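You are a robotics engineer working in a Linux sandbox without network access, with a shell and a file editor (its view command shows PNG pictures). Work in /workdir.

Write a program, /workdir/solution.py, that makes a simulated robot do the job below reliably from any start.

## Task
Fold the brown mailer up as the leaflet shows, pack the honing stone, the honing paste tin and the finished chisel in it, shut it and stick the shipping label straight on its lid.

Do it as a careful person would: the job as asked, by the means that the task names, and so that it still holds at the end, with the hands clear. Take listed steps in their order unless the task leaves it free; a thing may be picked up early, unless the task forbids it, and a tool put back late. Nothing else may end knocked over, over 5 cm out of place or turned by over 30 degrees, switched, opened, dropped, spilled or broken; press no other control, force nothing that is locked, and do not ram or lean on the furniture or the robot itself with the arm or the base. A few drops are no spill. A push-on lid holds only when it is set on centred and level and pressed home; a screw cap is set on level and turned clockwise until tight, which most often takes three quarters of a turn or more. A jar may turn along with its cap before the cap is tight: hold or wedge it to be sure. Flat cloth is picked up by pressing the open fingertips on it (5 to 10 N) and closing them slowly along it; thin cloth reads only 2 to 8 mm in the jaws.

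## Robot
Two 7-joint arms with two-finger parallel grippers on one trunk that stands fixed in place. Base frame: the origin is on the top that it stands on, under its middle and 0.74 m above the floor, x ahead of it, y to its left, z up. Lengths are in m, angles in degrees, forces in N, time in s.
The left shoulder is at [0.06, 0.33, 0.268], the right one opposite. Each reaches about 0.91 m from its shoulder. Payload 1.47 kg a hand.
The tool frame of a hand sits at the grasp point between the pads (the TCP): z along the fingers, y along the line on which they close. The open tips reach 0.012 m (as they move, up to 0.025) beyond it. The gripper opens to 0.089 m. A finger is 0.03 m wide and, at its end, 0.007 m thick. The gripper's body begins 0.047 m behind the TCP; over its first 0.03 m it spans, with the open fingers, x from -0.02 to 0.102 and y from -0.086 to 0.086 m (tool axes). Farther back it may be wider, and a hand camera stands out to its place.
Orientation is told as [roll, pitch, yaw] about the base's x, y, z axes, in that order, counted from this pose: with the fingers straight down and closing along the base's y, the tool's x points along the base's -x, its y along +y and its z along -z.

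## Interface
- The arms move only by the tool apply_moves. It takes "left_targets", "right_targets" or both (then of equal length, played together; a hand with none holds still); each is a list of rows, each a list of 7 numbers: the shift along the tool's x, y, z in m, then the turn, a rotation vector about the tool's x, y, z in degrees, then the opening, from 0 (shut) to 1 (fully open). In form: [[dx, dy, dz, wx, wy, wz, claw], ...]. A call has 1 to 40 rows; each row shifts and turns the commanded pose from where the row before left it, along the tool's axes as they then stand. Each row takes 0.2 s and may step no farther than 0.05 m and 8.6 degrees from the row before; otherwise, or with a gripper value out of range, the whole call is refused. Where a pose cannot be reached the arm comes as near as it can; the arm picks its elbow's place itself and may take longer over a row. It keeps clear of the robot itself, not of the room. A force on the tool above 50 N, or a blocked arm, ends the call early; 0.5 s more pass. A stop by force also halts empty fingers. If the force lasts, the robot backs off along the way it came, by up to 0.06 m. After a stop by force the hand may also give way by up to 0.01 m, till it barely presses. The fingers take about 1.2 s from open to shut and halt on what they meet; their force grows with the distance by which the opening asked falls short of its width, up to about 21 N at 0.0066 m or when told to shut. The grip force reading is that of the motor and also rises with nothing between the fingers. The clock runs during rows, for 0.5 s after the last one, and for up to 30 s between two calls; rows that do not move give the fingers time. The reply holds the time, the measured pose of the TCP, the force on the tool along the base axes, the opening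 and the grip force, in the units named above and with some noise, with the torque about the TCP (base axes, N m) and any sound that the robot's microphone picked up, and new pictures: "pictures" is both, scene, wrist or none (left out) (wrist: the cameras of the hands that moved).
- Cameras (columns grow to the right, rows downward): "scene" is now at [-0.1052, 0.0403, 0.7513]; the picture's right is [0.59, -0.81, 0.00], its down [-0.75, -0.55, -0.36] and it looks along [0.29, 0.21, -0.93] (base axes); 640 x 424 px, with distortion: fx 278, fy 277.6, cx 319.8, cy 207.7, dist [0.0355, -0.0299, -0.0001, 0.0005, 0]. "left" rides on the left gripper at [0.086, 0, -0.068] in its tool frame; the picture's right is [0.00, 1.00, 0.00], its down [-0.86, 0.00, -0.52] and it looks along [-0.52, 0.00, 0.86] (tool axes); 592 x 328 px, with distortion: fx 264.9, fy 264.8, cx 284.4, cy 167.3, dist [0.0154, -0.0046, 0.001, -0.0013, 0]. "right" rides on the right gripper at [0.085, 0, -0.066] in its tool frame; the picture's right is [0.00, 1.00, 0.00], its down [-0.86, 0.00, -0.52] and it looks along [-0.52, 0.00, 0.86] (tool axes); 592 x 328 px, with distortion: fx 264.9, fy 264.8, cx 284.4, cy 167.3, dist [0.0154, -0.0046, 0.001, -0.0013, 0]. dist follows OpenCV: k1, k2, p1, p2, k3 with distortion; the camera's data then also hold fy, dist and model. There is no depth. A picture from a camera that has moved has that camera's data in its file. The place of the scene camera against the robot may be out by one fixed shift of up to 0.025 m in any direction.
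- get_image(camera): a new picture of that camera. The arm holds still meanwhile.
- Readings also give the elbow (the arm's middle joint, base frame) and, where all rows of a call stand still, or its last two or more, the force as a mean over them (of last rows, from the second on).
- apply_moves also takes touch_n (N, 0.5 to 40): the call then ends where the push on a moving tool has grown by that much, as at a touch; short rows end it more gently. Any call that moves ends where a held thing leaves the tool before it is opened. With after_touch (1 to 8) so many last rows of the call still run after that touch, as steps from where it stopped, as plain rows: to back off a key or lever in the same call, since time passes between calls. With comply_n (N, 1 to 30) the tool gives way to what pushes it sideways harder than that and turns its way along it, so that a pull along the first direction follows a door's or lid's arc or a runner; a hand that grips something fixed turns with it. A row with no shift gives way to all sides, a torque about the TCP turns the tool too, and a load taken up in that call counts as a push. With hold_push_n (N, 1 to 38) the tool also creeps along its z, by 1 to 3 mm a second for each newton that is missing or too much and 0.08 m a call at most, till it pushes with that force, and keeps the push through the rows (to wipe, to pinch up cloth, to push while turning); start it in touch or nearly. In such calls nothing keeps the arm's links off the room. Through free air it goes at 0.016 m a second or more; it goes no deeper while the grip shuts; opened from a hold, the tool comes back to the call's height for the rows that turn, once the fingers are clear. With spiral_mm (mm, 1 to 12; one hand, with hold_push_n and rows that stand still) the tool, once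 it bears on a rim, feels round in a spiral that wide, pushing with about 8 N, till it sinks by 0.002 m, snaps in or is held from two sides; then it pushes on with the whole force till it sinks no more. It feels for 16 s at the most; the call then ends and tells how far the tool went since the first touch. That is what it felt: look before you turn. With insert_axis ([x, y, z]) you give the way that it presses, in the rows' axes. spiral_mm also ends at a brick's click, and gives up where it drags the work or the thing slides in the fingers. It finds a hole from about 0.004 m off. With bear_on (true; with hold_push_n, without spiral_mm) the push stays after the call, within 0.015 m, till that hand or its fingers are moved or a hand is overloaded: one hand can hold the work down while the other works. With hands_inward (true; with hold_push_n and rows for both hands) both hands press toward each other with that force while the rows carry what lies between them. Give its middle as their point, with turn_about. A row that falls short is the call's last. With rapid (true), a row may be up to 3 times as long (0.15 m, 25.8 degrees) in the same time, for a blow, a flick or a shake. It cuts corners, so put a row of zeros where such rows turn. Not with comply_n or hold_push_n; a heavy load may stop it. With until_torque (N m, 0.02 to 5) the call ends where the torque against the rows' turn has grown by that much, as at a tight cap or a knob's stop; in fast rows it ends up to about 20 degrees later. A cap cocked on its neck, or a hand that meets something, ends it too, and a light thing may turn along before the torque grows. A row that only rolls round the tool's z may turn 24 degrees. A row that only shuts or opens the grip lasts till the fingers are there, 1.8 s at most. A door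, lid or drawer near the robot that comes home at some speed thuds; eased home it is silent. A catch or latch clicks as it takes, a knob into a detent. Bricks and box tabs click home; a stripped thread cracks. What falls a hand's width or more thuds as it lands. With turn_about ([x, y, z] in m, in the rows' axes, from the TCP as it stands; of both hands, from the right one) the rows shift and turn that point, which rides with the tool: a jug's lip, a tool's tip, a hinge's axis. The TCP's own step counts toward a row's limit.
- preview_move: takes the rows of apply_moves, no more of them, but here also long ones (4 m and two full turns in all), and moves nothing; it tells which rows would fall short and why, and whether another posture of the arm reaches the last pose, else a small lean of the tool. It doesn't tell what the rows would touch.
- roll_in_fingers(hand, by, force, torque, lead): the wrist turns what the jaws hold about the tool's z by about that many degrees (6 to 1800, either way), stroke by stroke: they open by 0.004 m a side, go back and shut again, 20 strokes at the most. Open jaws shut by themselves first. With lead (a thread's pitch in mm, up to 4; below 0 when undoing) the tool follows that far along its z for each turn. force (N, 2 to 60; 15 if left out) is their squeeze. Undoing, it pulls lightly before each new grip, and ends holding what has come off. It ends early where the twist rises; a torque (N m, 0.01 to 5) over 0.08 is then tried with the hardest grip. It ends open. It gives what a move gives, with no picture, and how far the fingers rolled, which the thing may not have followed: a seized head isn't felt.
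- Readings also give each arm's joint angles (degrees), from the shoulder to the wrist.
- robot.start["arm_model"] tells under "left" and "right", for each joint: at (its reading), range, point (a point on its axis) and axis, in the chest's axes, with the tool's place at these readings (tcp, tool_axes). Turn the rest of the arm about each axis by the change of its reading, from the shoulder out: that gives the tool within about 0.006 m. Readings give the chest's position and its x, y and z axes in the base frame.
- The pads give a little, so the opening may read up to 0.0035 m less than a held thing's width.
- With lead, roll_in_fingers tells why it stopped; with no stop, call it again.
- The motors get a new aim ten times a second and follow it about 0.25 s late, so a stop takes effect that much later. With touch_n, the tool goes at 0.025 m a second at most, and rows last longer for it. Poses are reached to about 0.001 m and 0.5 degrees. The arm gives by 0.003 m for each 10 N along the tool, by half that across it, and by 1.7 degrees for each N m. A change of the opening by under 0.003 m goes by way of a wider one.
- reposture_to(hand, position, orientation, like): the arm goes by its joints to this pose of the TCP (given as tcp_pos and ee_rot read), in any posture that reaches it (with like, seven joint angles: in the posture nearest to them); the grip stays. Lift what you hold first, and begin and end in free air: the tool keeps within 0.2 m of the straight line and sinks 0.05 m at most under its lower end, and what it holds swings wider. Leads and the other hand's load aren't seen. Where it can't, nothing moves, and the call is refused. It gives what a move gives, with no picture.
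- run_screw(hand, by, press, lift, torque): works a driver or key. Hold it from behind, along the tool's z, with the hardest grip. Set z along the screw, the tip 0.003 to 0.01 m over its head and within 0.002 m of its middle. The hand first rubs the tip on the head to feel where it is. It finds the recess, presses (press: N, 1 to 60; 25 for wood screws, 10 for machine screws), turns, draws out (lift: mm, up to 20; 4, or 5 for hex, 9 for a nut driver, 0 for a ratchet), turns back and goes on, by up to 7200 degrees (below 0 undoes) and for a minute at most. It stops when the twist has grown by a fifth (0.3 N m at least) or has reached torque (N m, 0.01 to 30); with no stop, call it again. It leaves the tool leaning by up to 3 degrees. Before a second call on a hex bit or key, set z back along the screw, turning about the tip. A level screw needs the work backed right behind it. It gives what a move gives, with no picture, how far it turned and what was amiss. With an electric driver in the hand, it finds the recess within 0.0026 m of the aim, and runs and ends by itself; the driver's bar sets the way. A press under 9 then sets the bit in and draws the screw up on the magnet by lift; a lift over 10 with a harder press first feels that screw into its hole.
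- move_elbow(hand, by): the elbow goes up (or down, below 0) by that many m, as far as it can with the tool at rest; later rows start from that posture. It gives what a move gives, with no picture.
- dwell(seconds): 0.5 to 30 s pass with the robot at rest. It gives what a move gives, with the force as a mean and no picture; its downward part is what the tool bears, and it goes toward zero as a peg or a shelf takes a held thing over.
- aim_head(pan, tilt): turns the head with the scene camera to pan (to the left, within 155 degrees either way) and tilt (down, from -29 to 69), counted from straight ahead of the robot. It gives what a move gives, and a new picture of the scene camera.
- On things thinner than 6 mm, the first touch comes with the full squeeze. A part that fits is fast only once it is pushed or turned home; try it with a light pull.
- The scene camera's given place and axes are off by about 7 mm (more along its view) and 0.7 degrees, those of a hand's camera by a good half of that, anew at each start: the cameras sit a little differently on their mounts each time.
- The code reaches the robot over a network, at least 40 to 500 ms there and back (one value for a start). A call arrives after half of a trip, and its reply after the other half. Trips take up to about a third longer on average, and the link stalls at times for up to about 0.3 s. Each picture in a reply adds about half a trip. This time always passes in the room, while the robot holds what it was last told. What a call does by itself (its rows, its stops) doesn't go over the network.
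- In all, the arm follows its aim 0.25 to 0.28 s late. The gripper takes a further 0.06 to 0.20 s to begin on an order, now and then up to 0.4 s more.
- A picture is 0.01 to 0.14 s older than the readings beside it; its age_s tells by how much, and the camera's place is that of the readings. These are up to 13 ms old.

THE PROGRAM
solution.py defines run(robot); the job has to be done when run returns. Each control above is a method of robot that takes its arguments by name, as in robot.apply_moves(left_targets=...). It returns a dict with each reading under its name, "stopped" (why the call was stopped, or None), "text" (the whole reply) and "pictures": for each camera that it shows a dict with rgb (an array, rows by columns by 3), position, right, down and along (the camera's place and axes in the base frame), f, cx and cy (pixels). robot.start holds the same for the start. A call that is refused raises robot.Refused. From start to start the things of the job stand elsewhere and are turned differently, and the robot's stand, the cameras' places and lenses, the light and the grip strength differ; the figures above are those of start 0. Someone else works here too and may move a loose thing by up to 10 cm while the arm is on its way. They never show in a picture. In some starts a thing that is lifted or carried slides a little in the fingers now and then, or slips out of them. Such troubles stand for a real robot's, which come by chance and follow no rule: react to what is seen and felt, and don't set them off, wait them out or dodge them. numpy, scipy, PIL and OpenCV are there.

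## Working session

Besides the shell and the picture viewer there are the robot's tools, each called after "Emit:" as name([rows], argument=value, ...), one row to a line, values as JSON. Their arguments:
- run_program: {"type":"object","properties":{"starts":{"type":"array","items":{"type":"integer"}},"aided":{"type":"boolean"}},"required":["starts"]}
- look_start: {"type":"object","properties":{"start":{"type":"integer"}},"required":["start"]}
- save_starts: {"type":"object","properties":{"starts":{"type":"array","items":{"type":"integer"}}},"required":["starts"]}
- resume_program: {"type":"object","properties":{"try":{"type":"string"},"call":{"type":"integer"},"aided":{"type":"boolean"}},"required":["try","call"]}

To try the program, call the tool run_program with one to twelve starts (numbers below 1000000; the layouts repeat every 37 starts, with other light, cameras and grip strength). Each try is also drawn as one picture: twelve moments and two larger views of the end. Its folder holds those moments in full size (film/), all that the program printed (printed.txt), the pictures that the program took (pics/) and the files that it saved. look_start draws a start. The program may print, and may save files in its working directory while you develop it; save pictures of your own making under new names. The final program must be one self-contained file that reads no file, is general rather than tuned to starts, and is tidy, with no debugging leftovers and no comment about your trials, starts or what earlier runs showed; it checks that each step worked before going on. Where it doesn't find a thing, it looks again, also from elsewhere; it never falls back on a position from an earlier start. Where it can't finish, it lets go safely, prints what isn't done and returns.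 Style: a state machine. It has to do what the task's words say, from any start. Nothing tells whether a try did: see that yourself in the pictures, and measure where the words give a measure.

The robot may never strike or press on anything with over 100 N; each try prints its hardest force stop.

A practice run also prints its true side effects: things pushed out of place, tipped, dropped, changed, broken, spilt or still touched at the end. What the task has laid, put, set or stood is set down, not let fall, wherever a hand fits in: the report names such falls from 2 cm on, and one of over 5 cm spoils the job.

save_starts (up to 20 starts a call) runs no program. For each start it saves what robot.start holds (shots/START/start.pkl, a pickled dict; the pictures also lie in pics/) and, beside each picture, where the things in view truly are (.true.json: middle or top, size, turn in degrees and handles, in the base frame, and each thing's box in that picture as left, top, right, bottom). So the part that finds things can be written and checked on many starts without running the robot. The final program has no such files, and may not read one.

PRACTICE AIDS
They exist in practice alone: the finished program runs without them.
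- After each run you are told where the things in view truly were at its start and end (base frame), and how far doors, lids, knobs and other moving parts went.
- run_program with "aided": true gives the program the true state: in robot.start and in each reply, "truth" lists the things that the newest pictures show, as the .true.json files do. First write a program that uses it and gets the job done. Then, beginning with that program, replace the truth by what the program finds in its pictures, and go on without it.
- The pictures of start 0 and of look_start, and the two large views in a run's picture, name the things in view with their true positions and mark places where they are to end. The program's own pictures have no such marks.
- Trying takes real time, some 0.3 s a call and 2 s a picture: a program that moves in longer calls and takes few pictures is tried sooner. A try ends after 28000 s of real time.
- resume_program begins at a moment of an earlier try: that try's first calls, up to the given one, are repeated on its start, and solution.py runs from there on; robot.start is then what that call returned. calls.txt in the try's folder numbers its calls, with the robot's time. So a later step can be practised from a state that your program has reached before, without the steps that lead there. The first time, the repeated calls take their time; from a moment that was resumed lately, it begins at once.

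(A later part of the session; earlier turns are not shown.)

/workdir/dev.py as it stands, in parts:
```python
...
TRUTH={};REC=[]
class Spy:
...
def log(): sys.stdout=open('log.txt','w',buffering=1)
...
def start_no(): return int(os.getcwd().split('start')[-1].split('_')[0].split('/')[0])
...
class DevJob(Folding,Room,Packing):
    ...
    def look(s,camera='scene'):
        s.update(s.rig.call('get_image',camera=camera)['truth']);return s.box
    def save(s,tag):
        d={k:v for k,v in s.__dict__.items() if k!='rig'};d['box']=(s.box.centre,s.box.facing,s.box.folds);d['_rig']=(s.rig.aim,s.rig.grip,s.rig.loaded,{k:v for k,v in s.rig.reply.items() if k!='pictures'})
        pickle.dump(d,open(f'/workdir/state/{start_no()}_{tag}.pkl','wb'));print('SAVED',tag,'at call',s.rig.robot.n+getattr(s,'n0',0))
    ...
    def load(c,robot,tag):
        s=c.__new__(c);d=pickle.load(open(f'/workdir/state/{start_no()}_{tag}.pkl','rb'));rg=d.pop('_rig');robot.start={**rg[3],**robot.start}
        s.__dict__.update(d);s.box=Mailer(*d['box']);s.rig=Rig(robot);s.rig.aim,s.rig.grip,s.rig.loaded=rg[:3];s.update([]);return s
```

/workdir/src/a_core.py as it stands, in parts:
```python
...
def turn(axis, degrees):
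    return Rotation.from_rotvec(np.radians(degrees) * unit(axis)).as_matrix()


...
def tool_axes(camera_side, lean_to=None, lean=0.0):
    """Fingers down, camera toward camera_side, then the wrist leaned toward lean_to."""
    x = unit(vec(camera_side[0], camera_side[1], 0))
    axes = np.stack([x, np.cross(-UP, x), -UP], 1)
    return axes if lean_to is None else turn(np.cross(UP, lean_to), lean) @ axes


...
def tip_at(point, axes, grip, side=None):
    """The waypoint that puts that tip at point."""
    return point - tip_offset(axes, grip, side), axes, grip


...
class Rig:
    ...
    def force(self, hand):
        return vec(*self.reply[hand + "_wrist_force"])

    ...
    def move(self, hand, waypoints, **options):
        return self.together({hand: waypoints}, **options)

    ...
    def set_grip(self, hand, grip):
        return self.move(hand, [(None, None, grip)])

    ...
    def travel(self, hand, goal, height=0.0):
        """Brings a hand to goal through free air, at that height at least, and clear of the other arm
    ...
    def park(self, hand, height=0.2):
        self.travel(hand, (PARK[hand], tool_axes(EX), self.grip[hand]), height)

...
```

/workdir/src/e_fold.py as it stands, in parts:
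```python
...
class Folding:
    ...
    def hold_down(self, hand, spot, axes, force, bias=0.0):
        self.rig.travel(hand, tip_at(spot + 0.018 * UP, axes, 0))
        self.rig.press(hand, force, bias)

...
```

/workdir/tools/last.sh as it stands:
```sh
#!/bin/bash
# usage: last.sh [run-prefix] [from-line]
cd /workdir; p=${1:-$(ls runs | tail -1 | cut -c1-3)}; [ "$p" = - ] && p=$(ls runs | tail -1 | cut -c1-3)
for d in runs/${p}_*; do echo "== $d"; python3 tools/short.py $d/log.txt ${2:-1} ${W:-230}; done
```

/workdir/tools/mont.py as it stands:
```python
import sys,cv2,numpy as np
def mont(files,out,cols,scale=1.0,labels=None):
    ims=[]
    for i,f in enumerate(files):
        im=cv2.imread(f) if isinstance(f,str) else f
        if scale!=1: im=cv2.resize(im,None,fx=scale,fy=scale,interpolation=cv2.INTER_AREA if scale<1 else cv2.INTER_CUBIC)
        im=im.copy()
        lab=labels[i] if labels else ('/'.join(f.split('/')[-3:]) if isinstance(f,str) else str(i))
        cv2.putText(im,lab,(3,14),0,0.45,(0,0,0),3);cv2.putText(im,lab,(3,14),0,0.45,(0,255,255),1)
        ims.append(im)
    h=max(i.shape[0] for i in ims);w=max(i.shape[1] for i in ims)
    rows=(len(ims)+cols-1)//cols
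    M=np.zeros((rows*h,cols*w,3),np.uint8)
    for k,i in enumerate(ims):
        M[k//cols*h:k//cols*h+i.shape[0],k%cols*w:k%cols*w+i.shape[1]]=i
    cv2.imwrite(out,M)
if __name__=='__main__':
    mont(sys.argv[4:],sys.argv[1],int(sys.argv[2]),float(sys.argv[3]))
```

Emit:
resume_program(try="053_start33", call=295, aided=true)

```text
start 33: the program ran to its end; ended at 491 s after 18 calls; force stops 0; side effects: pk label is still touched; picture: runs/056_start33/film.png
truly, at the start (base frame, m): brown mailer middle [0.321, 0.116, 0.002], turned 90.0 degrees; honing stone middle [0.418, -0.334, 0.009], turned -102.0 degrees; brown mailer inside top [0.317, 0.116, 0.003], turned 90.0 degrees; honing paste tin middle [0.411, -0.218, 0.009], turned -25.0 degrees; finished chisel middle [0.256, -0.209, 0.01], turned -154.0 degrees; shipping label middle [0.162, 0.565, 0.075], turned 71.0 degrees; brown mailer right front ear middle [0.412, 0.248, 0.002], turned to -0.0 degrees (shut 90.0, open 0.0); brown mailer right outer wall middle [0.321, 0.256, 0.002], turned to 0.0 degrees (shut 90.0, open 0.0); brown mailer right wall top middle [0.321, 0.29, 0.002], turned to 0.0 degrees (shut 90.0, open 0.0); brown mailer left inner wall middle [0.32, -0.094, 0.002], turned to 0.0 degrees (shut 90.0, open 0.0); brown mailer right inner wall middle [0.321, 0.325, 0.002], turned to 0.0 degrees (shut 90.0, open 0.0); brown mailer front wall middle [0.413, 0.115, 0.002], turned to 0.0 degrees (shut 90.0, open 0.0); brown mailer left wall top middle [0.32, -0.059, 0.002], turned to 0.0 degrees (shut 90.0, open 0.0); brown mailer left front ear middle [0.412, -0.017, 0.002], turned to -0.0 degrees (shut 90.0, open 0.0); brown mailer right back ear middle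 [0.229, 0.248, 0.002], turned to 0.0 degrees (shut 90.0, open 0.0); brown mailer left outer wall middle [0.32, -0.024, 0.002], turned to 0.0 degrees (shut 90.0, open 0.0)
truly, at the end (base frame, m): brown mailer middle [0.362, 0.099, 0.002], turned 90.0 degrees; shipping label middle [0.148, 0.57, 0.105], turned 71.0 degrees; label feeder middle [0.124, 0.578, 0.048], turned 71.0 degrees; maple dowel middle [0.237, -0.622, 0.033], turned 90.0 degrees; maple dowel middle [0.237, -0.664, 0.033], turned 90.0 degrees; maple dowel middle [0.237, -0.706, 0.033], turned 90.0 degrees; dowel rack middle [0.237, -0.685, 0.011], turned 90.0 degrees; maple dowel middle [0.237, -0.748, 0.033], turned 90.0 degrees; brown mailer right wall top middle [0.362, 0.204, 0.065], turned to 84.8 degrees (shut 90.0, open 0.0); brown mailer right outer wall middle [0.362, 0.208, 0.033], turned to 89.6 degrees (shut 90.0, open 0.0); brown mailer right inner wall middle [0.362, 0.2, 0.034], turned to 94.5 degrees (shut 90.0, open 0.0)
truly, parts that move: brown mailer right front ear turns from 90 (shut) to 0 (open) degrees: -0 at the start, -0 to -0 on the way, -0 at the end; brown mailer right outer wall turns from 90 (shut) to 0 (open) degrees: 0 at the start, 0 to 89.6 on the way, 89.6 at the end; brown mailer right wall top turns from 90 (shut) to 0 (open) degrees: 0 at the start, 0 to 84.8 on the way, 84.8 at the end; brown mailer left inner wall turns from 90 (shut) to 0 (open) degrees: 0 at the start, 0 to 95.2 on the way, 95.2 at the end; brown mailer right inner wall turns from 90 (shut) to 0 (open) degrees: 0 at the start, 0 to 94.5 on the way, 94.5 at the end; brown mailer front wall turns from 90 (shut) to 0 (open) degrees: 0 at the start, 0 to 88 on the way, 88 at the end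; brown mailer left wall top turns from 90 (shut) to 0 (open) degrees: 0 at the start, 0 to 84.1 on the way, 84.1 at the end; brown mailer left front ear turns from 90 (shut) to 0 (open) degrees: -0 at the start, -0 to 89.5 on the way, 89.5 at the end
```

```bash
cd /workdir; tools/last.sh | grep -v "pic $" | cut -c1-200; d=$(ls -d runs/* | tail -1); python3 tools/mont.py v/a.png 3 0.8 $(ls $d/pics/*left.png | tail -12)
```

```text
== runs/056_start33
#1 473s travel<park:300 r[356.9 -481.1 239.1] w61.7 {lid=95 front=88 tuck flap=84 +wall top=85 +lid wing=89 -wall top=84 +inner=94 +outer=90 -front ear=90 back=87 -inner=95 -outer=90} box(362 99 2 0 0
#2 478s travel:285 l[264.2 530.4 107.4] w17.4 
#3 479s l[223.3 544.2 79.2] 
#4 480s set_grip:233 l[223.3 544.2 79.2] w7.2 
#5 481s set_grip:233 l[223.3 544.3 79.8] F0.7,0.6,2.7 w0.3 
 label [0.162,0.565,0.076] 71.0 0 [0.074,0.079] feeder [0.131,0.576,0.038]
#7 483s l[218.7 545.9 96.6] F3.4,-3.1,9 w1.2 
 label [0.162,0.565,0.082] 71.0 0 [0.074,0.09] feeder [0.131,0.576,0.038]
#9 484s l[206.2 550.7 113.3] F1.5,-7,16 w1.8 
 label [0.162,0.565,0.087] 71.0 0 [0.074,0.1] feeder [0.131,0.576,0.038]
#11 486s l[185.2 557.9 122.6] F-5,-11,24 w2.5 
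 label [0.162,0.565,0.091] 71.0 0 [0.074,0.108] feeder [0.131,0.576,0.038]
#13 488s l[178.9 560 123.2] F0.1,-1.3,6 w0.1 
 label [0.162,0.565,0.092] 71.0 0 [0.074,0.109] feeder [0.131,0.576,0.038]
#15 489s l[177.3 560.7 123.1] F5,-0.1,-1.5 row 4 (left hand): touch
 label [0.162,0.565,0.092] 71.0 0 [0.074,0.109] feeder [0.131,0.576,0.038]
#17 491s l[158 567 141.9] F9,2.1,-3.1 w2.4 
 label [0.148,0.57,0.105] 71.0 11 [0.082,0.127] feeder [0.124,0.578,0.048]
SAVED labelheld at call 313
25.448400259017944
```

View /workdir/v/a.png

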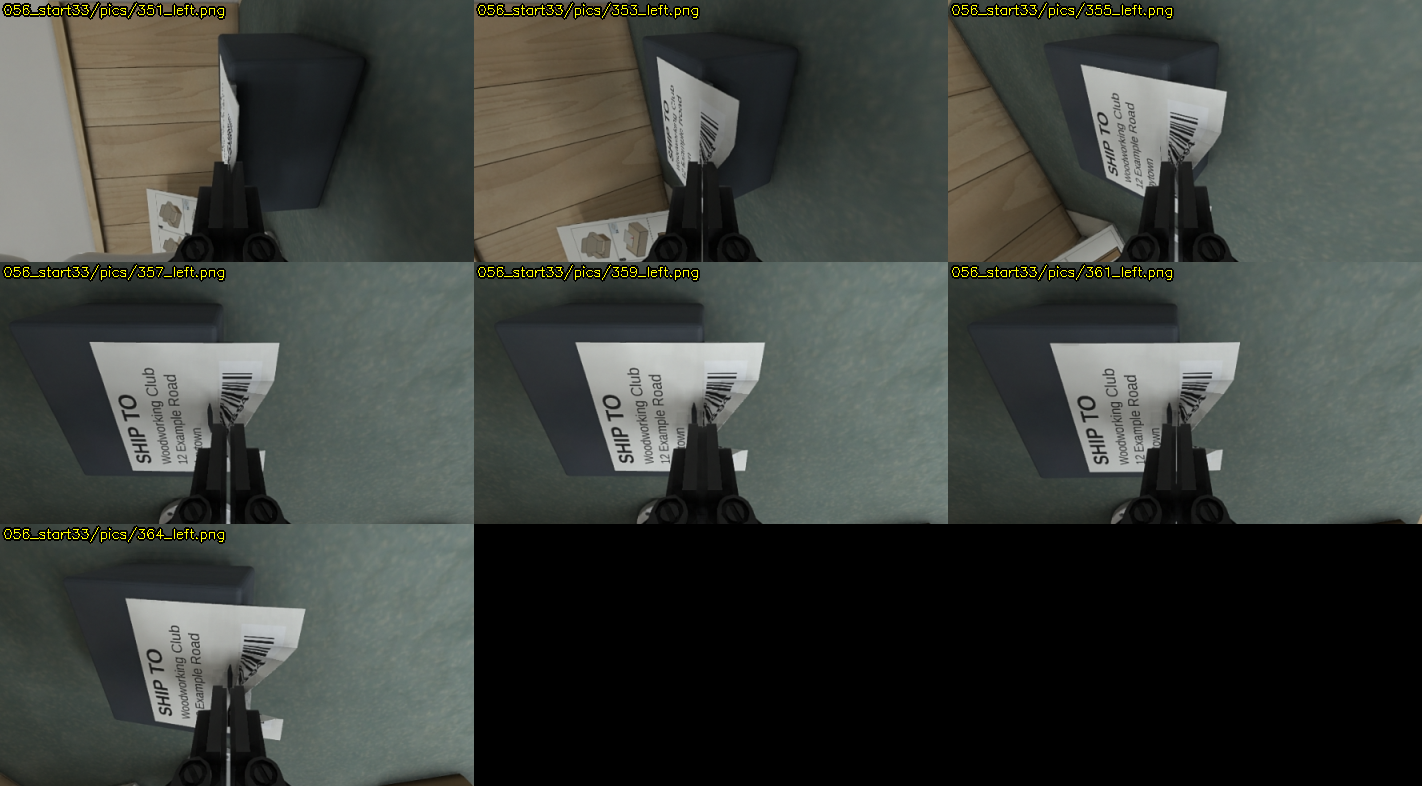

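```bash
cd /workdir
cat > solution.py <<'E'
import sys; sys.path.insert(0,'/workdir')
from dev import *
from lib0 import look_pose
def run(robot):
    log();j=DevJob.load(Spy(robot),'shut');j.n0=295;t0=time.time();rig=j.rig
    def L(): t=TRUTH['shipping label'];print('   label',t['centre'],t['yaw'],t['tilt'],t['foot_top_z'],'feeder',TRUTH.get('label feeder',{}).get('centre'))
    try:
        rig.park('right')
        c=vec(*j.label['centre']);f=turn(UP,j.label['yaw']-90)[:,0];s=np.cross(UP,f);box=j.box
        R=tool_axes(s,f,85)
        rig.travel('left',tip_at(c+0.085*f+0.03*UP,R,0.2),0.2)
        j.save('prelabel')
        rig.move('left',[tip_at(c+0.07*f+0.002*UP,R,0.2),tip_at(c+0.038*f+0.002*UP,R,0.2)],step=0.015)
        rig.set_grip('left',0.08);rig.set_grip('left',0);j.look('left');L()
        for k in range(14):
            rig.move('left',[(rig.aim['left'][0]+0.0015*UP,)]+STILL*2)
            if k%3==2: j.look('left');L()
            if np.linalg.norm(rig.force('left'))>13:break
        j.look('left');L()
    except Failed as e: print('FAILED',e)
    print(time.time()-t0)
E
```

```text
(no output)
```

Emit:
resume_program(try="053_start33", call=295, aided=true)

```text
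start 33: the program ran to its end; ended at 494 s after 20 calls; force stops 0; side effects: pk label is still touched; picture: runs/057_start33/film.png
truly, at the start (base frame, m): brown mailer middle [0.321, 0.116, 0.002], turned 90.0 degrees; honing stone middle [0.418, -0.334, 0.009], turned -102.0 degrees; brown mailer inside top [0.317, 0.116, 0.003], turned 90.0 degrees; honing paste tin middle [0.411, -0.218, 0.009], turned -25.0 degrees; finished chisel middle [0.256, -0.209, 0.01], turned -154.0 degrees; shipping label middle [0.162, 0.565, 0.075], turned 71.0 degrees; brown mailer right front ear middle [0.412, 0.248, 0.002], turned to -0.0 degrees (shut 90.0, open 0.0); brown mailer right outer wall middle [0.321, 0.256, 0.002], turned to 0.0 degrees (shut 90.0, open 0.0); brown mailer right wall top middle [0.321, 0.29, 0.002], turned to 0.0 degrees (shut 90.0, open 0.0); brown mailer left inner wall middle [0.32, -0.094, 0.002], turned to 0.0 degrees (shut 90.0, open 0.0); brown mailer right inner wall middle [0.321, 0.325, 0.002], turned to 0.0 degrees (shut 90.0, open 0.0); brown mailer front wall middle [0.413, 0.115, 0.002], turned to 0.0 degrees (shut 90.0, open 0.0); brown mailer left wall top middle [0.32, -0.059, 0.002], turned to 0.0 degrees (shut 90.0, open 0.0); brown mailer left front ear middle [0.412, -0.017, 0.002], turned to -0.0 degrees (shut 90.0, open 0.0); brown mailer right back ear middle [0.229, 0.248, 0.002], turned to 0.0 degrees (shut 90.0, open 0.0); brown mailer left outer wall middle [0.32, -0.024, 0.002], turned to 0.0 degrees (shut 90.0, open 0.0)
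truly, at the end (base frame, m): shipping label middle [0.163, 0.566, 0.084], turned 71.0 degrees; label feeder middle [0.132, 0.577, 0.038], turned 71.0 degrees; maple dowel middle [0.237, -0.622, 0.033], turned 90.0 degrees; maple dowel middle [0.237, -0.664, 0.033], turned 90.0 degrees; maple dowel middle [0.237, -0.706, 0.033], turned 90.0 degrees; dowel rack middle [0.237, -0.685, 0.011], turned 90.0 degrees; maple dowel middle [0.237, -0.748, 0.033], turned 90.0 degrees; brown mailer right wall top middle [0.362, 0.204, 0.065], turned to 84.8 degrees (shut 90.0, open 0.0); brown mailer right outer wall middle [0.362, 0.208, 0.033], turned to 89.6 degrees (shut 90.0, open 0.0); brown mailer right inner wall middle [0.362, 0.2, 0.034], turned to 94.5 degrees (shut 90.0, open 0.0)
truly, parts that move: brown mailer right front ear turns from 90 (shut) to 0 (open) degrees: -0 at the start, -0 to -0 on the way, -0 at the end; brown mailer right outer wall turns from 90 (shut) to 0 (open) degrees: 0 at the start, 0 to 89.6 on the way, 89.6 at the end; brown mailer right wall top turns from 90 (shut) to 0 (open) degrees: 0 at the start, 0 to 84.8 on the way, 84.8 at the end; brown mailer left inner wall turns from 90 (shut) to 0 (open) degrees: 0 at the start, 0 to 95.2 on the way, 95.2 at the end; brown mailer right inner wall turns from 90 (shut) to 0 (open) degrees: 0 at the start, 0 to 94.5 on the way, 94.5 at the end; brown mailer front wall turns from 90 (shut) to 0 (open) degrees: 0 at the start, 0 to 88 on the way, 88 at the end; brown mailer left wall top turns from 90 (shut) to 0 (open) degrees: 0 at the start, 0 to 84.1 on the way, 84.1 at the end; brown mailer left front ear turns from 90 (shut) to 0 (open) degrees: -0 at the start, -0 to 89.5 on the way,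 89.5 at the end
```

```bash
cd /workdir; tools/last.sh | grep -v "pic $" | cut -c1-160
```

```text
== runs/057_start33
#1 473s travel<park:300 r[357.5 -481 239.6] w61.7 {lid=95 front=88 tuck flap=84 +wall top=85 +lid wing=89 -wall top=84 +inner=94 +outer=90 -front ear=90 back=87
#2 478s travel:285 l[264.6 530.7 107.3] w17.4 
SAVED prelabel at call 297
#3 479s l[220.8 544.6 79.2] 
#4 480s set_grip:233 l[220.8 544.5 79.1] w7.2 
#5 481s set_grip:233 l[220.8 544.6 79.1] w0.3 
 label [0.162,0.565,0.076] 71.0 0 [0.074,0.078] feeder [0.131,0.576,0.038]
#7 483s l[220.6 544.5 80.2] F0.6,-3.3,-4.5 
#8 484s l[220.6 544.3 80.6] F-0.4,-3.2,-6 w0.9 
#9 485s l[220.5 544.5 81.7] F0.6,-2.5,-9 
 label [0.163,0.565,0.078] 71.0 0 [0.074,0.081] feeder [0.131,0.576,0.038]
#11 486s l[220.3 544.6 83.5] F0.1,-2.1,-10 w1.7 
#12 488s l[220.6 544.8 85.3] F-0.6,-3.1,-10 w2.4 
#13 489s l[220.1 544.9 86.6] F-0.1,0.1,-10 
 label [0.163,0.566,0.081] 71.0 0 [0.074,0.087] feeder [0.132,0.576,0.038]
#15 490s l[219.6 545.1 88.4] F-1.6,0.4,-11 w3.6 
#16 491s l[218.9 545.3 89.7] F-1.3,-0.3,-10 
#17 493s l[219.2 545.6 90.2] F-2.6,-0.4,-12 
 label [0.163,0.566,0.083] 71.0 0 [0.075,0.091] feeder [0.132,0.577,0.038]
#19 494s l[218.6 545.8 92.3] F-4.3,1.6,-13 
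 label [0.163,0.566,0.084] 71.0 1 [0.076,0.093] feeder [0.132,0.577,0.038]
33.78181433677673
```

```bash
cd /workdir; cat > solution.py <<'E'
import sys; sys.path.insert(0,'/workdir')
from dev import *
from lib0 import look_pose
def run(robot):
    log();j=DevJob.load(Spy(robot),'prelabel');j.n0=297;t0=time.time();rig=j.rig
    def L(): j.look('left');t=TRUTH['shipping label'];print('   label',t['centre'],t['yaw'],t['tilt'],t['foot_top_z'],'feeder',TRUTH.get('label feeder',{}).get('centre'))
    try:
        c=vec(*j.label['centre']);f=turn(UP,j.label['yaw']-90)[:,0];s=np.cross(UP,f);box=j.box
        R=tool_axes(s,f,85)
        rig.move('left',[tip_at(c+0.07*f+0.002*UP,R,0.2),tip_at(c+0.035*f+0.002*UP,R,0.2)],step=0.015)
        rig.set_grip('left',0.08);rig.set_grip('left',0)
        hinge=c+0.0167*f
        def at(a,r=0.0183): return tip_at(hinge+arc(f,a,r),tool_axes(s,f,90-a),0)
        for a in (30,60,90):
            rig.move('left',[at(a-d) for d in (22,15,8,0)]+STILL*2);L()
            if a==30: continue
            for k in range(1,9):
                rig.move('left',[at(a,0.0183+0.0015*k)]+STILL*2)
                if np.linalg.norm(rig.force('left'))>13:break
            L();rig.move('left',[at(a)])
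    except Failed as e: print('FAILED',e)
    print(time.time()-t0)
E
```

```text
(no output)
```

Emit:
resume_program(try="057_start33", call=297, aided=true)

```text
start 33: the program ran to its end; ended at 504 s after 25 calls; force stops 0; side effects: pk label is still touched; picture: runs/058_start33/film.png
truly, at the start (base frame, m): brown mailer middle [0.321, 0.116, 0.002], turned 90.0 degrees; honing stone middle [0.418, -0.334, 0.009], turned -102.0 degrees; brown mailer inside top [0.317, 0.116, 0.003], turned 90.0 degrees; honing paste tin middle [0.411, -0.218, 0.009], turned -25.0 degrees; finished chisel middle [0.256, -0.209, 0.01], turned -154.0 degrees; shipping label middle [0.162, 0.565, 0.075], turned 71.0 degrees; brown mailer right front ear middle [0.412, 0.248, 0.002], turned to -0.0 degrees (shut 90.0, open 0.0); brown mailer right outer wall middle [0.321, 0.256, 0.002], turned to 0.0 degrees (shut 90.0, open 0.0); brown mailer right wall top middle [0.321, 0.29, 0.002], turned to 0.0 degrees (shut 90.0, open 0.0); brown mailer left inner wall middle [0.32, -0.094, 0.002], turned to 0.0 degrees (shut 90.0, open 0.0); brown mailer right inner wall middle [0.321, 0.325, 0.002], turned to 0.0 degrees (shut 90.0, open 0.0); brown mailer front wall middle [0.413, 0.115, 0.002], turned to 0.0 degrees (shut 90.0, open 0.0); brown mailer left wall top middle [0.32, -0.059, 0.002], turned to 0.0 degrees (shut 90.0, open 0.0); brown mailer left front ear middle [0.412, -0.017, 0.002], turned to -0.0 degrees (shut 90.0, open 0.0); brown mailer right back ear middle [0.229, 0.248, 0.002], turned to 0.0 degrees (shut 90.0, open 0.0); brown mailer left outer wall middle [0.32, -0.024, 0.002], turned to 0.0 degrees (shut 90.0, open 0.0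)
truly, at the end (base frame, m): brown mailer middle [0.362, 0.099, 0.002], turned 90.0 degrees; shipping label middle [0.163, 0.565, 0.092], turned 71.0 degrees; label feeder middle [0.132, 0.576, 0.038], turned 71.0 degrees; maple dowel middle [0.237, -0.622, 0.033], turned 90.0 degrees; maple dowel middle [0.237, -0.664, 0.033], turned 90.0 degrees; maple dowel middle [0.237, -0.706, 0.033], turned 90.0 degrees; dowel rack middle [0.237, -0.685, 0.011], turned 90.0 degrees; maple dowel middle [0.237, -0.748, 0.033], turned 90.0 degrees; brown mailer right wall top middle [0.362, 0.204, 0.065], turned to 84.8 degrees (shut 90.0, open 0.0); brown mailer right outer wall middle [0.362, 0.208, 0.033], turned to 89.6 degrees (shut 90.0, open 0.0); brown mailer right inner wall middle [0.362, 0.2, 0.034], turned to 94.5 degrees (shut 90.0, open 0.0)
truly, parts that move: brown mailer right front ear turns from 90 (shut) to 0 (open) degrees: -0 at the start, -0 to -0 on the way, -0 at the end; brown mailer right outer wall turns from 90 (shut) to 0 (open) degrees: 0 at the start, 0 to 89.6 on the way, 89.6 at the end; brown mailer right wall top turns from 90 (shut) to 0 (open) degrees: 0 at the start, 0 to 84.8 on the way, 84.8 at the end; brown mailer left inner wall turns from 90 (shut) to 0 (open) degrees: 0 at the start, 0 to 95.2 on the way, 95.2 at the end; brown mailer right inner wall turns from 90 (shut) to 0 (open) degrees: 0 at the start, 0 to 94.5 on the way, 94.5 at the end; brown mailer front wall turns from 90 (shut) to 0 (open) degrees: 0 at the start, 0 to 88 on the way, 88 at the end; brown mailer left wall top turns from 90 (shut) to 0 (open) degrees: 0 at the start, 0 to 84.1 on the way, 84.1 at the end; brown mailer left front ear turns from 90 (shut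) to 0 (open) degrees: -0 at the start, -0 to 89.5 on the way, 89.5 at the end
```

```bash
cd /workdir; tools/last.sh | grep -v "pic $" | cut -c1-160
```

```text
== runs/058_start33
#1 479s l[218 545.5 79.6] w17.7 {+outer=90 +wall top=85 +inner=94 +lid wing=89} box(362 99 2 0 0) 
#2 480s set_grip:233 l[218.1 545.5 79.6] w7.0 
#3 482s set_grip:233 l[218 545.4 79.3] w0.3 
#4 483s l[212.9 547.4 96.5] F0.4,-5,1.4 
 label [0.162,0.565,0.083] 71.0 0 [0.074,0.092] feeder [0.131,0.576,0.038]
#6 485s l[198.7 552.8 112.3] F1.5,-4.3,3.6 
 label [0.162,0.565,0.089] 71.0 0 [0.074,0.105] feeder [0.131,0.576,0.038]
#8 487s l[198.5 552.7 112.5] F-0.1,-0.7,-1.9 
#9 488s l[198.3 552.8 112.6] F1.0,0.1,-7 
#10 489s l[198.2 552.8 112.7] F0.2,-0.6,-11 
#11 490s l[198 552.8 113.5] F-1.0,2.5,-12 
#12 492s l[197.6 553 114] F-2.7,3.2,-14 
 label [0.162,0.565,0.091] 71.0 1 [0.076,0.106] feeder [0.131,0.576,0.038]
#14 493s l[198.5 552.4 112.9] F4.5,-4.6,-2.9 
#15 494s l[178.3 559.5 118.6] F3.9,-4.9,-2.0 
 label [0.163,0.565,0.092] 71.0 0 [0.074,0.109] feeder [0.132,0.576,0.038]
#17 496s l[178.3 559.5 118.6] F2.5,-4.0,-4.5 
#18 497s l[178.2 559.5 118.7] F6,0.4,-8 
#19 498s l[177.9 559.6 119.6] F4.4,-1.3,-9 
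#20 500s l[176.9 560 121.2] F2.3,-0.4,-9 
#21 501s l[176.9 560.1 122.1] F0.3,2.8,-11 
#22 502s l[176.4 560.1 122.7] F-1.9,2.4,-12 
#23 503s l[175.9 559.7 124.1] F-3.1,3.6,-15 w0.8 
 label [0.159,0.566,0.096] 70.0 3 [0.077,0.114] feeder [0.13,0.576,0.04]
#25 504s l[178.7 559.4 118.9] F2.4,-8,1.1 
40.0550320148468
```

```bash
cd /workdir
python3 - <<'E'
import json,glob
o=[]
for s in range(37):
    T={}
    for f in sorted(glob.glob(f'shots/{s}/pics/*.true.json')):
        d=json.load(open(f));L=d if isinstance(d,list) else d.get('things',d)
        for t in L: T[t['name']]=t
    l=T.get('shipping label');m=T['brown mailer']
    o.append(f"{s}:L({l['centre'][0]:.2f},{l['centre'][1]:.2f},{l['yaw']-90:.0f}) M({m['centre'][0]:.2f},{m['centre'][1]:.2f},{m['yaw']-90:.0f})" if l else f'{s}:none')
print('  '.join(o))
E
```

```text
0:L(0.16,0.49,-5) M(0.28,0.14,19)  1:none  2:none  3:L(0.20,0.57,35) M(0.30,0.20,5)  4:L(0.16,0.48,-21) M(0.26,0.14,-19)  5:L(0.13,0.13,-10) M(0.23,-0.16,20)  6:L(0.21,0.19,2) M(0.21,-0.17,-5)  7:none  8:none  9:L(0.31,0.50,16) M(0.23,0.01,-9)  10:L(0.31,0.38,-20) M(0.24,0.02,26)  11:L(0.01,0.49,29) M(0.22,0.13,1)  12:L(0.26,0.52,28) M(0.27,0.11,1)  13:L(0.18,0.09,-13) M(0.25,-0.26,-37)  14:L(0.04,0.14,-23) M(0.26,-0.18,4)  15:L(0.03,0.54,25) M(0.24,0.20,-16)  16:L(0.12,0.17,28) M(0.25,-0.15,-4)  17:L(0.25,0.49,-24) M(0.17,0.08,0)  18:L(0.03,0.51,24) M(0.23,0.06,-19)  19:L(0.21,0.18,31) M(0.28,-0.25,-3)  20:L(0.27,0.49,40) M(0.27,-0.00,-4)  21:L(0.17,0.15,-29) M(0.24,-0.30,-7)  22:L(0.08,0.53,-22) M(0.23,0.16,-17)  23:L(0.18,0.16,-25) M(0.29,-0.21,14)  24:L(0.16,0.15,-34) M(0.27,-0.12,-3)  25:L(0.23,0.24,-19) M(0.23,-0.13,10)  26:L(0.15,0.56,21) M(0.21,0.12,8)  27:L(0.32,0.38,-30) M(0.24,0.03,-30)  28:L(0.28,0.56,12) M(0.23,0.13,-13)  29:L(0.28,0.23,5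) M(0.26,-0.11,-29)  30:L(0.25,0.40,14) M(0.21,0.04,18)  31:L(0.22,0.55,26) M(0.28,0.08,12)  32:L(0.11,0.14,4) M(0.20,-0.19,-10)  33:L(0.16,0.56,-19) M(0.32,0.12,0)  34:none  35:L(0.28,0.39,-14) M(0.25,0.04,3)  36:L(0.08,0.50,-39) M(0.25,0.22,8)
```

```bash
cd /workdir; cat > solution.py <<'E'
import sys; sys.path.insert(0,'/workdir')
from dev import *
def run(robot):
    log();j=DevJob(Spy(robot));t0=time.time();rig=j.rig;n=start_no()
    def L(): j.look('left');t=TRUTH['shipping label'];print('   label',t['centre'],t['yaw'],t['tilt'],t['foot_top_z'],'feeder',TRUTH.get('label feeder',{}).get('centre'))
    try:
        c=vec(*j.label['centre']);f=turn(UP,j.label['yaw']-90)[:,0];s=np.cross(UP,f);print(c,f)
        y={4:0.036,0:0.0167}.get(n,0);c=c+y*s
        if n==29:
            rig.park('left');j.hold_down('right',c-0.075*f,tool_axes(-s,-s-0.3*f,35),30)
        R=tool_axes(s,f,85)
        rig.travel('left',tip_at(c+0.085*f+0.03*UP,R,0.2),0.2)
        rig.move('left',[tip_at(c+0.07*f+0.002*UP,R,0.2),tip_at(c+0.035*f+0.002*UP,R,0.2)],step=0.015)
        rig.set_grip('left',0)
        hinge=c+0.0167*f
        def at(a,r=0.0183): return tip_at(hinge+arc(f,a,r),tool_axes(s,f,min(85,90-a)),0)
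        a={33:3,29:45}.get(n,65)
        rig.move('left',[at(x) for x in np.linspace(5,a,9)]+STILL*2);L()
        for k in range(1,13):
            rig.move('left',[at(a,0.0183+0.0025*k)]+STILL*2)
            if np.linalg.norm(rig.force('left'))>(32 if n==29 else 15):break
        L()
    except Failed as e: print('FAILED',e)
    print(time.time()-t0)
E
```

```text
(no output)
```

Emit:
run_program(starts=[0,4,29,33], aided=true)

```text
start 0: the program ran to its end; ended at 28 s after 13 calls; force stops 0; side effects: pk label is still touched; picture: runs/059_start0/film.png
truly, at the start (base frame, m): brown mailer middle [0.282, 0.136, 0.002], turned 109.0 degrees; honing stone middle [0.139, -0.143, 0.009], turned 106.0 degrees; brown mailer inside top [0.278, 0.135, 0.003], turned 109.0 degrees; honing paste tin middle [0.318, -0.183, 0.009], turned 69.0 degrees; finished chisel middle [0.225, -0.176, 0.01], turned -77.0 degrees; shipping label middle [0.156, 0.494, 0.075], turned 85.0 degrees; brown mailer left front ear middle [0.411, 0.041, 0.002], turned to -0.0 degrees (shut 90.0, open 0.0); brown mailer left inner wall middle [0.35, -0.061, 0.002], turned to 0.0 degrees (shut 90.0, open 0.0); brown mailer left wall top middle [0.338, -0.029, 0.002], turned to 0.0 degrees (shut 90.0, open 0.0); brown mailer left outer wall middle [0.327, 0.004, 0.002], turned to 0.0 degrees (shut 90.0, open 0.0); brown mailer right front ear middle [0.325, 0.291, 0.002], turned to -0.0 degrees (shut 90.0, open 0.0); brown mailer front wall middle [0.369, 0.167, 0.002], turned to 0.0 degrees (shut 90.0, open 0.0); brown mailer right outer wall middle [0.236, 0.269, 0.002], turned to 0.0 degrees (shut 90.0, open 0.0); brown mailer left back ear middle [0.238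, -0.019, 0.002], turned to 0.0 degrees (shut 90.0, open 0.0); brown mailer right wall top middle [0.225, 0.302, 0.002], turned to 0.0 degrees (shut 90.0, open 0.0); brown mailer right inner wall middle [0.214, 0.334, 0.002], turned to 0.0 degrees (shut 90.0, open 0.0)
truly, at the end (base frame, m): brown mailer middle [0.282, 0.136, 0.002], turned 109.0 degrees; honing stone middle [0.139, -0.143, 0.009], turned 106.0 degrees; brown mailer inside top [0.278, 0.135, 0.003], turned 109.0 degrees; honing paste tin middle [0.318, -0.183, 0.009], turned 69.0 degrees; finished chisel middle [0.225, -0.176, 0.01], turned -77.0 degrees; shipping label middle [0.153, 0.493, 0.093], turned 84.0 degrees; label feeder middle [0.125, 0.496, 0.039], turned 84.0 degrees; brown mailer right inner wall middle [0.214, 0.334, 0.002], turned to 0.0 degrees (shut 90.0, open 0.0); brown mailer right wall top middle [0.225, 0.302, 0.002], turned to 0.0 degrees (shut 90.0, open 0.0); brown mailer right outer wall middle [0.236, 0.269, 0.002], turned to 0.0 degrees (shut 90.0, open 0.0); brown mailer right back ear middle [0.152, 0.232, 0.002], turned to 0.0 degrees (shut 90.0, open 0.0); brown mailer left front ear middle [0.411, 0.041, 0.002], turned to -0.0 degrees (shut 90.0, open 0.0); brown mailer left inner wall middle [0.35, -0.061, 0.002], turned to 0.0 degrees (shut 90.0, open 0.0); brown mailer left wall top middle [0.338, -0.029, 0.002], turned to 0.0 degrees (shut 90.0, open 0.0); brown mailer left outer wall middle [0.327, 0.004, 0.002], turned to 0.0 degrees (shut 90.0, open 0.0); brown mailer right lid wing middle [0.067, 0.19, 0.002], turned to 0.0 degrees (shut 90.0, open 0.0)
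truly, parts that move: brown mailer left front ear turns from 90 (shut) to 0 (open) degrees: -0 at the start, -0 to -0 on the way, -0 at the end; brown mailer left inner wall turns from 90 (shut) to 0 (open) degrees: 0 at the start, 0 to 0 on the way, 0 at the end; brown mailer left wall top turns from 90 (shut) to 0 (open) degrees: 0 at the start, 0 to 0 on the way, 0 at the end; brown mailer left outer wall turns from 90 (shut) to 0 (open) degrees: 0 at the start, 0 to 0 on the way, 0 at the end; brown mailer right front ear turns from 90 (shut) to 0 (open) degrees: -0 at the start, -0 to -0 on the way, -0 at the end; brown mailer front wall turns from 90 (shut) to 0 (open) degrees: 0 at the start, 0 to 0 on the way, 0 at the end; brown mailer right outer wall turns from 90 (shut) to 0 (open) degrees: 0 at the start, 0 to 0 on the way, 0 at the end; brown mailer left back ear turns from 90 (shut) to 0 (open) degrees: 0 at the start, 0 to 0 on the way, 0 at the end

start 4: the program ran to its end; ended at 32 s after 18 calls; force stops 0; side effects: pk label is still touched; picture: runs/059_start4/film.png
truly, at the start (base frame, m): brown mailer middle [0.258, 0.138, 0.002], turned 71.0 degrees; honing stone middle [0.129, -0.186, 0.009], turned 63.0 degrees; brown mailer inside top [0.255, 0.139, 0.003], turned 71.0 degrees; honing paste tin middle [0.324, -0.103, 0.009], turned 48.0 degrees; finished chisel middle [0.316, -0.329, 0.01], turned 97.0 degrees; shipping label middle [0.161, 0.479, 0.075], turned 69.0 degrees; brown mailer right front ear middle [0.388, 0.233, 0.002], turned to -0.0 degrees (shut 90.0, open 0.0); brown mailer right outer wall middle [0.304, 0.27, 0.002], turned to 0.0 degrees (shut 90.0, open 0.0); brown mailer right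 wall top middle [0.315, 0.303, 0.002], turned to 0.0 degrees (shut 90.0, open 0.0); brown mailer right inner wall middle [0.327, 0.335, 0.002], turned to 0.0 degrees (shut 90.0, open 0.0); brown mailer front wall middle [0.346, 0.107, 0.002], turned to 0.0 degrees (shut 90.0, open 0.0); brown mailer left front ear middle [0.302, -0.017, 0.002], turned to -0.0 degrees (shut 90.0, open 0.0); brown mailer right back ear middle [0.215, 0.293, 0.002], turned to 0.0 degrees (shut 90.0, open 0.0); brown mailer left inner wall middle [0.19, -0.06, 0.002], turned to 0.0 degrees (shut 90.0, open 0.0); brown mailer left wall top middle [0.201, -0.028, 0.002], turned to 0.0 degrees (shut 90.0, open 0.0); brown mailer back wall middle [0.17, 0.168, 0.002], turned to -0.0 degrees (shut 90.0, open 0.0)
truly, at the end (base frame, m): brown mailer middle [0.258, 0.138, 0.002], turned 71.0 degrees; honing stone middle [0.129, -0.186, 0.009], turned 63.0 degrees; brown mailer inside top [0.255, 0.139, 0.003], turned 71.0 degrees; honing paste tin middle [0.324, -0.103, 0.009], turned 48.0 degrees; finished chisel middle [0.316, -0.329, 0.01], turned 97.0 degrees; shipping label middle [0.167, 0.475, 0.104], turned 69.0 degrees; label feeder middle [0.131, 0.491, 0.038], turned 69.0 degrees; brown mailer right inner wall middle [0.327, 0.335, 0.002], turned to 0.0 degrees (shut 90.0, open 0.0); brown mailer right back ear middle [0.215, 0.293, 0.002], turned to 0.0 degrees (shut 90.0, open 0.0); brown mailer right lid wing middle [0.122, 0.312, 0.002], turned to 0.0 degrees (shut 90.0, open 0.0); brown mailer right wall top middle [0.315, 0.303, 0.002], turned to 0.0 degrees (shut 90.0, open 0.0); brown mailer right outer wall middle [0.304, 0.27, 0.002], turned to 0.0 degrees (shut 90.0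, open 0.0); brown mailer right front ear middle [0.388, 0.233, 0.002], turned to -0.0 degrees (shut 90.0, open 0.0); brown mailer lid middle [0.084, 0.198, 0.002], turned to -0.0 degrees (shut 90.0, open 0.0); brown mailer back wall middle [0.17, 0.168, 0.002], turned to -0.0 degrees (shut 90.0, open 0.0); brown mailer left front ear middle [0.302, -0.017, 0.002], turned to -0.0 degrees (shut 90.0, open 0.0)
truly, parts that move: brown mailer right front ear turns from 90 (shut) to 0 (open) degrees: -0 at the start, -0 to -0 on the way, -0 at the end; brown mailer right outer wall turns from 90 (shut) to 0 (open) degrees: 0 at the start, 0 to 0 on the way, 0 at the end; brown mailer right wall top turns from 90 (shut) to 0 (open) degrees: 0 at the start, 0 to 0 on the way, 0 at the end; brown mailer right inner wall turns from 90 (shut) to 0 (open) degrees: 0 at the start, 0 to 0 on the way, 0 at the end; brown mailer front wall turns from 90 (shut) to 0 (open) degrees: 0 at the start, 0 to 0 on the way, 0 at the end; brown mailer left front ear turns from 90 (shut) to 0 (open) degrees: -0 at the start, -0 to -0 on the way, -0 at the end; brown mailer right back ear turns from 90 (shut) to 0 (open) degrees: 0 at the start, 0 to 0 on the way, 0 at the end; brown mailer left inner wall turns from 90 (shut) to 0 (open) degrees: 0 at the start, 0 to 0 on the way, 0 at the end

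start 29: the program ran to its end; ended at 47 s after 26 calls; force stops 0; side effects: pk label feed is still touched; picture: runs/059_start29/film.png
truly, at the start (base frame, m): brown mailer middle [0.263, -0.106, 0.002], turned 61.0 degrees; honing stone middle [0.317, -0.618, 0.009], turned 167.0 degrees; brown mailer inside top [0.259, -0.104, 0.003], turned 61.0 degrees; honing paste tin middle [0.12, -0.542, 0.009], turned -158.0 degrees; finished chisel middle [0.255, -0.443, 0.01], turned -164.0 degrees; shipping label middle [0.283, 0.229, 0.075], turned 95.0 degrees; brown mailer right front ear middle [0.407, -0.035, 0.002], turned to -0.0 degrees (shut 90.0, open 0.0); brown mailer front wall middle [0.344, -0.151, 0.002], turned to 0.0 degrees (shut 90.0, open 0.0); brown mailer right outer wall middle [0.331, 0.016, 0.002], turned to 0.0 degrees (shut 90.0, open 0.0); brown mailer right wall top middle [0.347, 0.047, 0.002], turned to 0.0 degrees (shut 90.0, open 0.0); brown mailer right inner wall middle [0.364, 0.077, 0.002], turned to 0.0 degrees (shut 90.0, open 0.0); brown mailer right back ear middle [0.247, 0.054, 0.002], turned to 0.0 degrees (shut 90.0, open 0.0); brown mailer left front ear middle [0.279, -0.266, 0.002], turned to -0.0 degrees (shut 90.0, open 0.0); maple dowel middle [0.187, -0.972, 0.033], turned 90.0 degrees; brown mailer back wall middle [0.181, -0.061, 0.002], turned to -0.0 degrees (shut 90.0, open 0.0); brown mailer left outer wall middle [0.195, -0.229, 0.002], turned to 0.0 degrees (shut 90.0, open 0.0)
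truly, at the end (base frame, m): brown mailer middle [0.263, -0.106, 0.002], turned 61.0 degrees; brown mailer inside top [0.259, -0.104, 0.003], turned 61.0 degrees; finished chisel middle [0.255, -0.443, 0.01], turned -164.0 degrees; shipping label middle [0.284, 0.23, 0.075], turned 95.0 degrees; label feeder middle [0.251, 0.227, 0.038], turned 95.0 degrees; brown mailer right lid wing middle [0.159, 0.089, 0.002], turned to 0.0 degrees (shut 90.0, open 0.0); brown mailer right back ear middle [0.247, 0.054, 0.002], turned to 0.0 degrees (shut 90.0, open 0.0); brown mailer right inner wall middle [0.364, 0.077, 0.002], turned to 0.0 degrees (shut 90.0, open 0.0); brown mailer right wall top middle [0.347, 0.047, 0.002], turned to 0.0 degrees (shut 90.0, open 0.0); brown mailer right outer wall middle [0.331, 0.016, 0.002], turned to 0.0 degrees (shut 90.0, open 0.0); brown mailer lid middle [0.101, -0.017, 0.002], turned to -0.0 degrees (shut 90.0, open 0.0); brown mailer tuck flap middle [0.025, 0.026, 0.002], turned to -0.0 degrees (shut 90.0, open 0.0); brown mailer back wall middle [0.181, -0.061, 0.002], turned to -0.0 degrees (shut 90.0, open 0.0); brown mailer left lid wing middle [0.042, -0.122, 0.002], turned to 0.0 degrees (shut 90.0, open 0.0); brown mailer front wall middle [0.344, -0.151, 0.002], turned to 0.0 degrees (shut 90.0, open 0.0); brown mailer left back ear middle [0.118, -0.178, 0.002], turned to 0.0 degrees (shut 90.0, open 0.0)
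truly, parts that move: brown mailer right front ear turns from 90 (shut) to 0 (open) degrees: -0 at the start, -0 to -0 on the way, -0 at the end; brown mailer front wall turns from 90 (shut) to 0 (open) degrees: 0 at the start, 0 to 0 on the way, 0 at the end; brown mailer right outer wall turns from 90 (shut) to 0 (open) degrees: 0 at the start, 0 to 0 on the way, 0 at the end; brown mailer right wall top turns from 90 (shut) to 0 (open) degrees: 0 at the start, 0 to 0 on the way, 0 at the end; brown mailer right inner wall turns from 90 (shut) to 0 (open) degrees: 0 at the start, 0 to 0 on the way, 0 at the end; brown mailer right back ear turns from 90 (shut) to 0 (open) degrees: 0 at the start, 0 to 0 on the way, 0 at the end; brown mailer left front ear turns from 90 (shut) to 0 (open) degrees: -0 at the start, -0 to -0 on the way, -0 at the end; brown mailer back wall turns from 90 (shut) to 0 (open) degrees: -0 at the start, -0 to -0 on the way, -0 at the end

start 33: the program ran to its end; ended at 21 s after 11 calls; force stops 0; side effects: pk label is still touched; picture: runs/059_start33/film.png
truly, at the start (base frame, m): brown mailer middle [0.321, 0.116, 0.002], turned 90.0 degrees; honing stone middle [0.418, -0.334, 0.009], turned -102.0 degrees; brown mailer inside top [0.317, 0.116, 0.003], turned 90.0 degrees; honing paste tin middle [0.411, -0.218, 0.009], turned -25.0 degrees; finished chisel middle [0.256, -0.209, 0.01], turned -154.0 degrees; shipping label middle [0.162, 0.565, 0.075], turned 71.0 degrees; brown mailer right front ear middle [0.412, 0.248, 0.002], turned to -0.0 degrees (shut 90.0, open 0.0); brown mailer right outer wall middle [0.321, 0.256, 0.002], turned to 0.0 degrees (shut 90.0, open 0.0); brown mailer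 right wall top middle [0.321, 0.29, 0.002], turned to 0.0 degrees (shut 90.0, open 0.0); brown mailer left inner wall middle [0.32, -0.094, 0.002], turned to 0.0 degrees (shut 90.0, open 0.0); brown mailer right inner wall middle [0.321, 0.325, 0.002], turned to 0.0 degrees (shut 90.0, open 0.0); brown mailer front wall middle [0.413, 0.115, 0.002], turned to 0.0 degrees (shut 90.0, open 0.0); brown mailer left wall top middle [0.32, -0.059, 0.002], turned to 0.0 degrees (shut 90.0, open 0.0); brown mailer left front ear middle [0.412, -0.017, 0.002], turned to -0.0 degrees (shut 90.0, open 0.0); brown mailer right back ear middle [0.229, 0.248, 0.002], turned to 0.0 degrees (shut 90.0, open 0.0); brown mailer left outer wall middle [0.32, -0.024, 0.002], turned to 0.0 degrees (shut 90.0, open 0.0)
truly, at the end (base frame, m): brown mailer middle [0.321, 0.116, 0.002], turned 90.0 degrees; honing stone middle [0.418, -0.334, 0.009], turned -102.0 degrees; brown mailer inside top [0.317, 0.116, 0.003], turned 90.0 degrees; honing paste tin middle [0.411, -0.218, 0.009], turned -25.0 degrees; finished chisel middle [0.256, -0.209, 0.01], turned -154.0 degrees; shipping label middle [0.163, 0.565, 0.076], turned 71.0 degrees; label feeder middle [0.132, 0.576, 0.038], turned 71.0 degrees; brown mailer right inner wall middle [0.321, 0.325, 0.002], turned to 0.0 degrees (shut 90.0, open 0.0); brown mailer right wall top middle [0.321, 0.29, 0.002], turned to 0.0 degrees (shut 90.0, open 0.0); brown mailer right back ear middle [0.229, 0.248, 0.002], turned to 0.0 degrees (shut 90.0, open 0.0); brown mailer left inner wall middle [0.32, -0.094, 0.002], turned to 0.0 degrees (shut 90.0, open 0.0); brown mailer right outer wall middle [0.321, 0.256, 0.002], turned to 0.0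 degrees (shut 90.0, open 0.0); brown mailer left wall top middle [0.32, -0.059, 0.002], turned to 0.0 degrees (shut 90.0, open 0.0); brown mailer left front ear middle [0.412, -0.017, 0.002], turned to -0.0 degrees (shut 90.0, open 0.0); brown mailer right lid wing middle [0.135, 0.236, 0.002], turned to 0.0 degrees (shut 90.0, open 0.0); brown mailer left outer wall middle [0.32, -0.024, 0.002], turned to 0.0 degrees (shut 90.0, open 0.0)
truly, parts that move: brown mailer right front ear turns from 90 (shut) to 0 (open) degrees: -0 at the start, -0 to -0 on the way, -0 at the end; brown mailer right outer wall turns from 90 (shut) to 0 (open) degrees: 0 at the start, 0 to 0 on the way, 0 at the end; brown mailer right wall top turns from 90 (shut) to 0 (open) degrees: 0 at the start, 0 to 0 on the way, 0 at the end; brown mailer left inner wall turns from 90 (shut) to 0 (open) degrees: 0 at the start, 0 to 0 on the way, 0 at the end; brown mailer right inner wall turns from 90 (shut) to 0 (open) degrees: 0 at the start, 0 to 0 on the way, 0 at the end; brown mailer front wall turns from 90 (shut) to 0 (open) degrees: 0 at the start, 0 to 0 on the way, 0 at the end; brown mailer left wall top turns from 90 (shut) to 0 (open) degrees: 0 at the start, 0 to 0 on the way, 0 at the end; brown mailer left front ear turns from 90 (shut) to 0 (open) degrees: -0 at the start, -0 to -0 on the way, -0 at the end
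```

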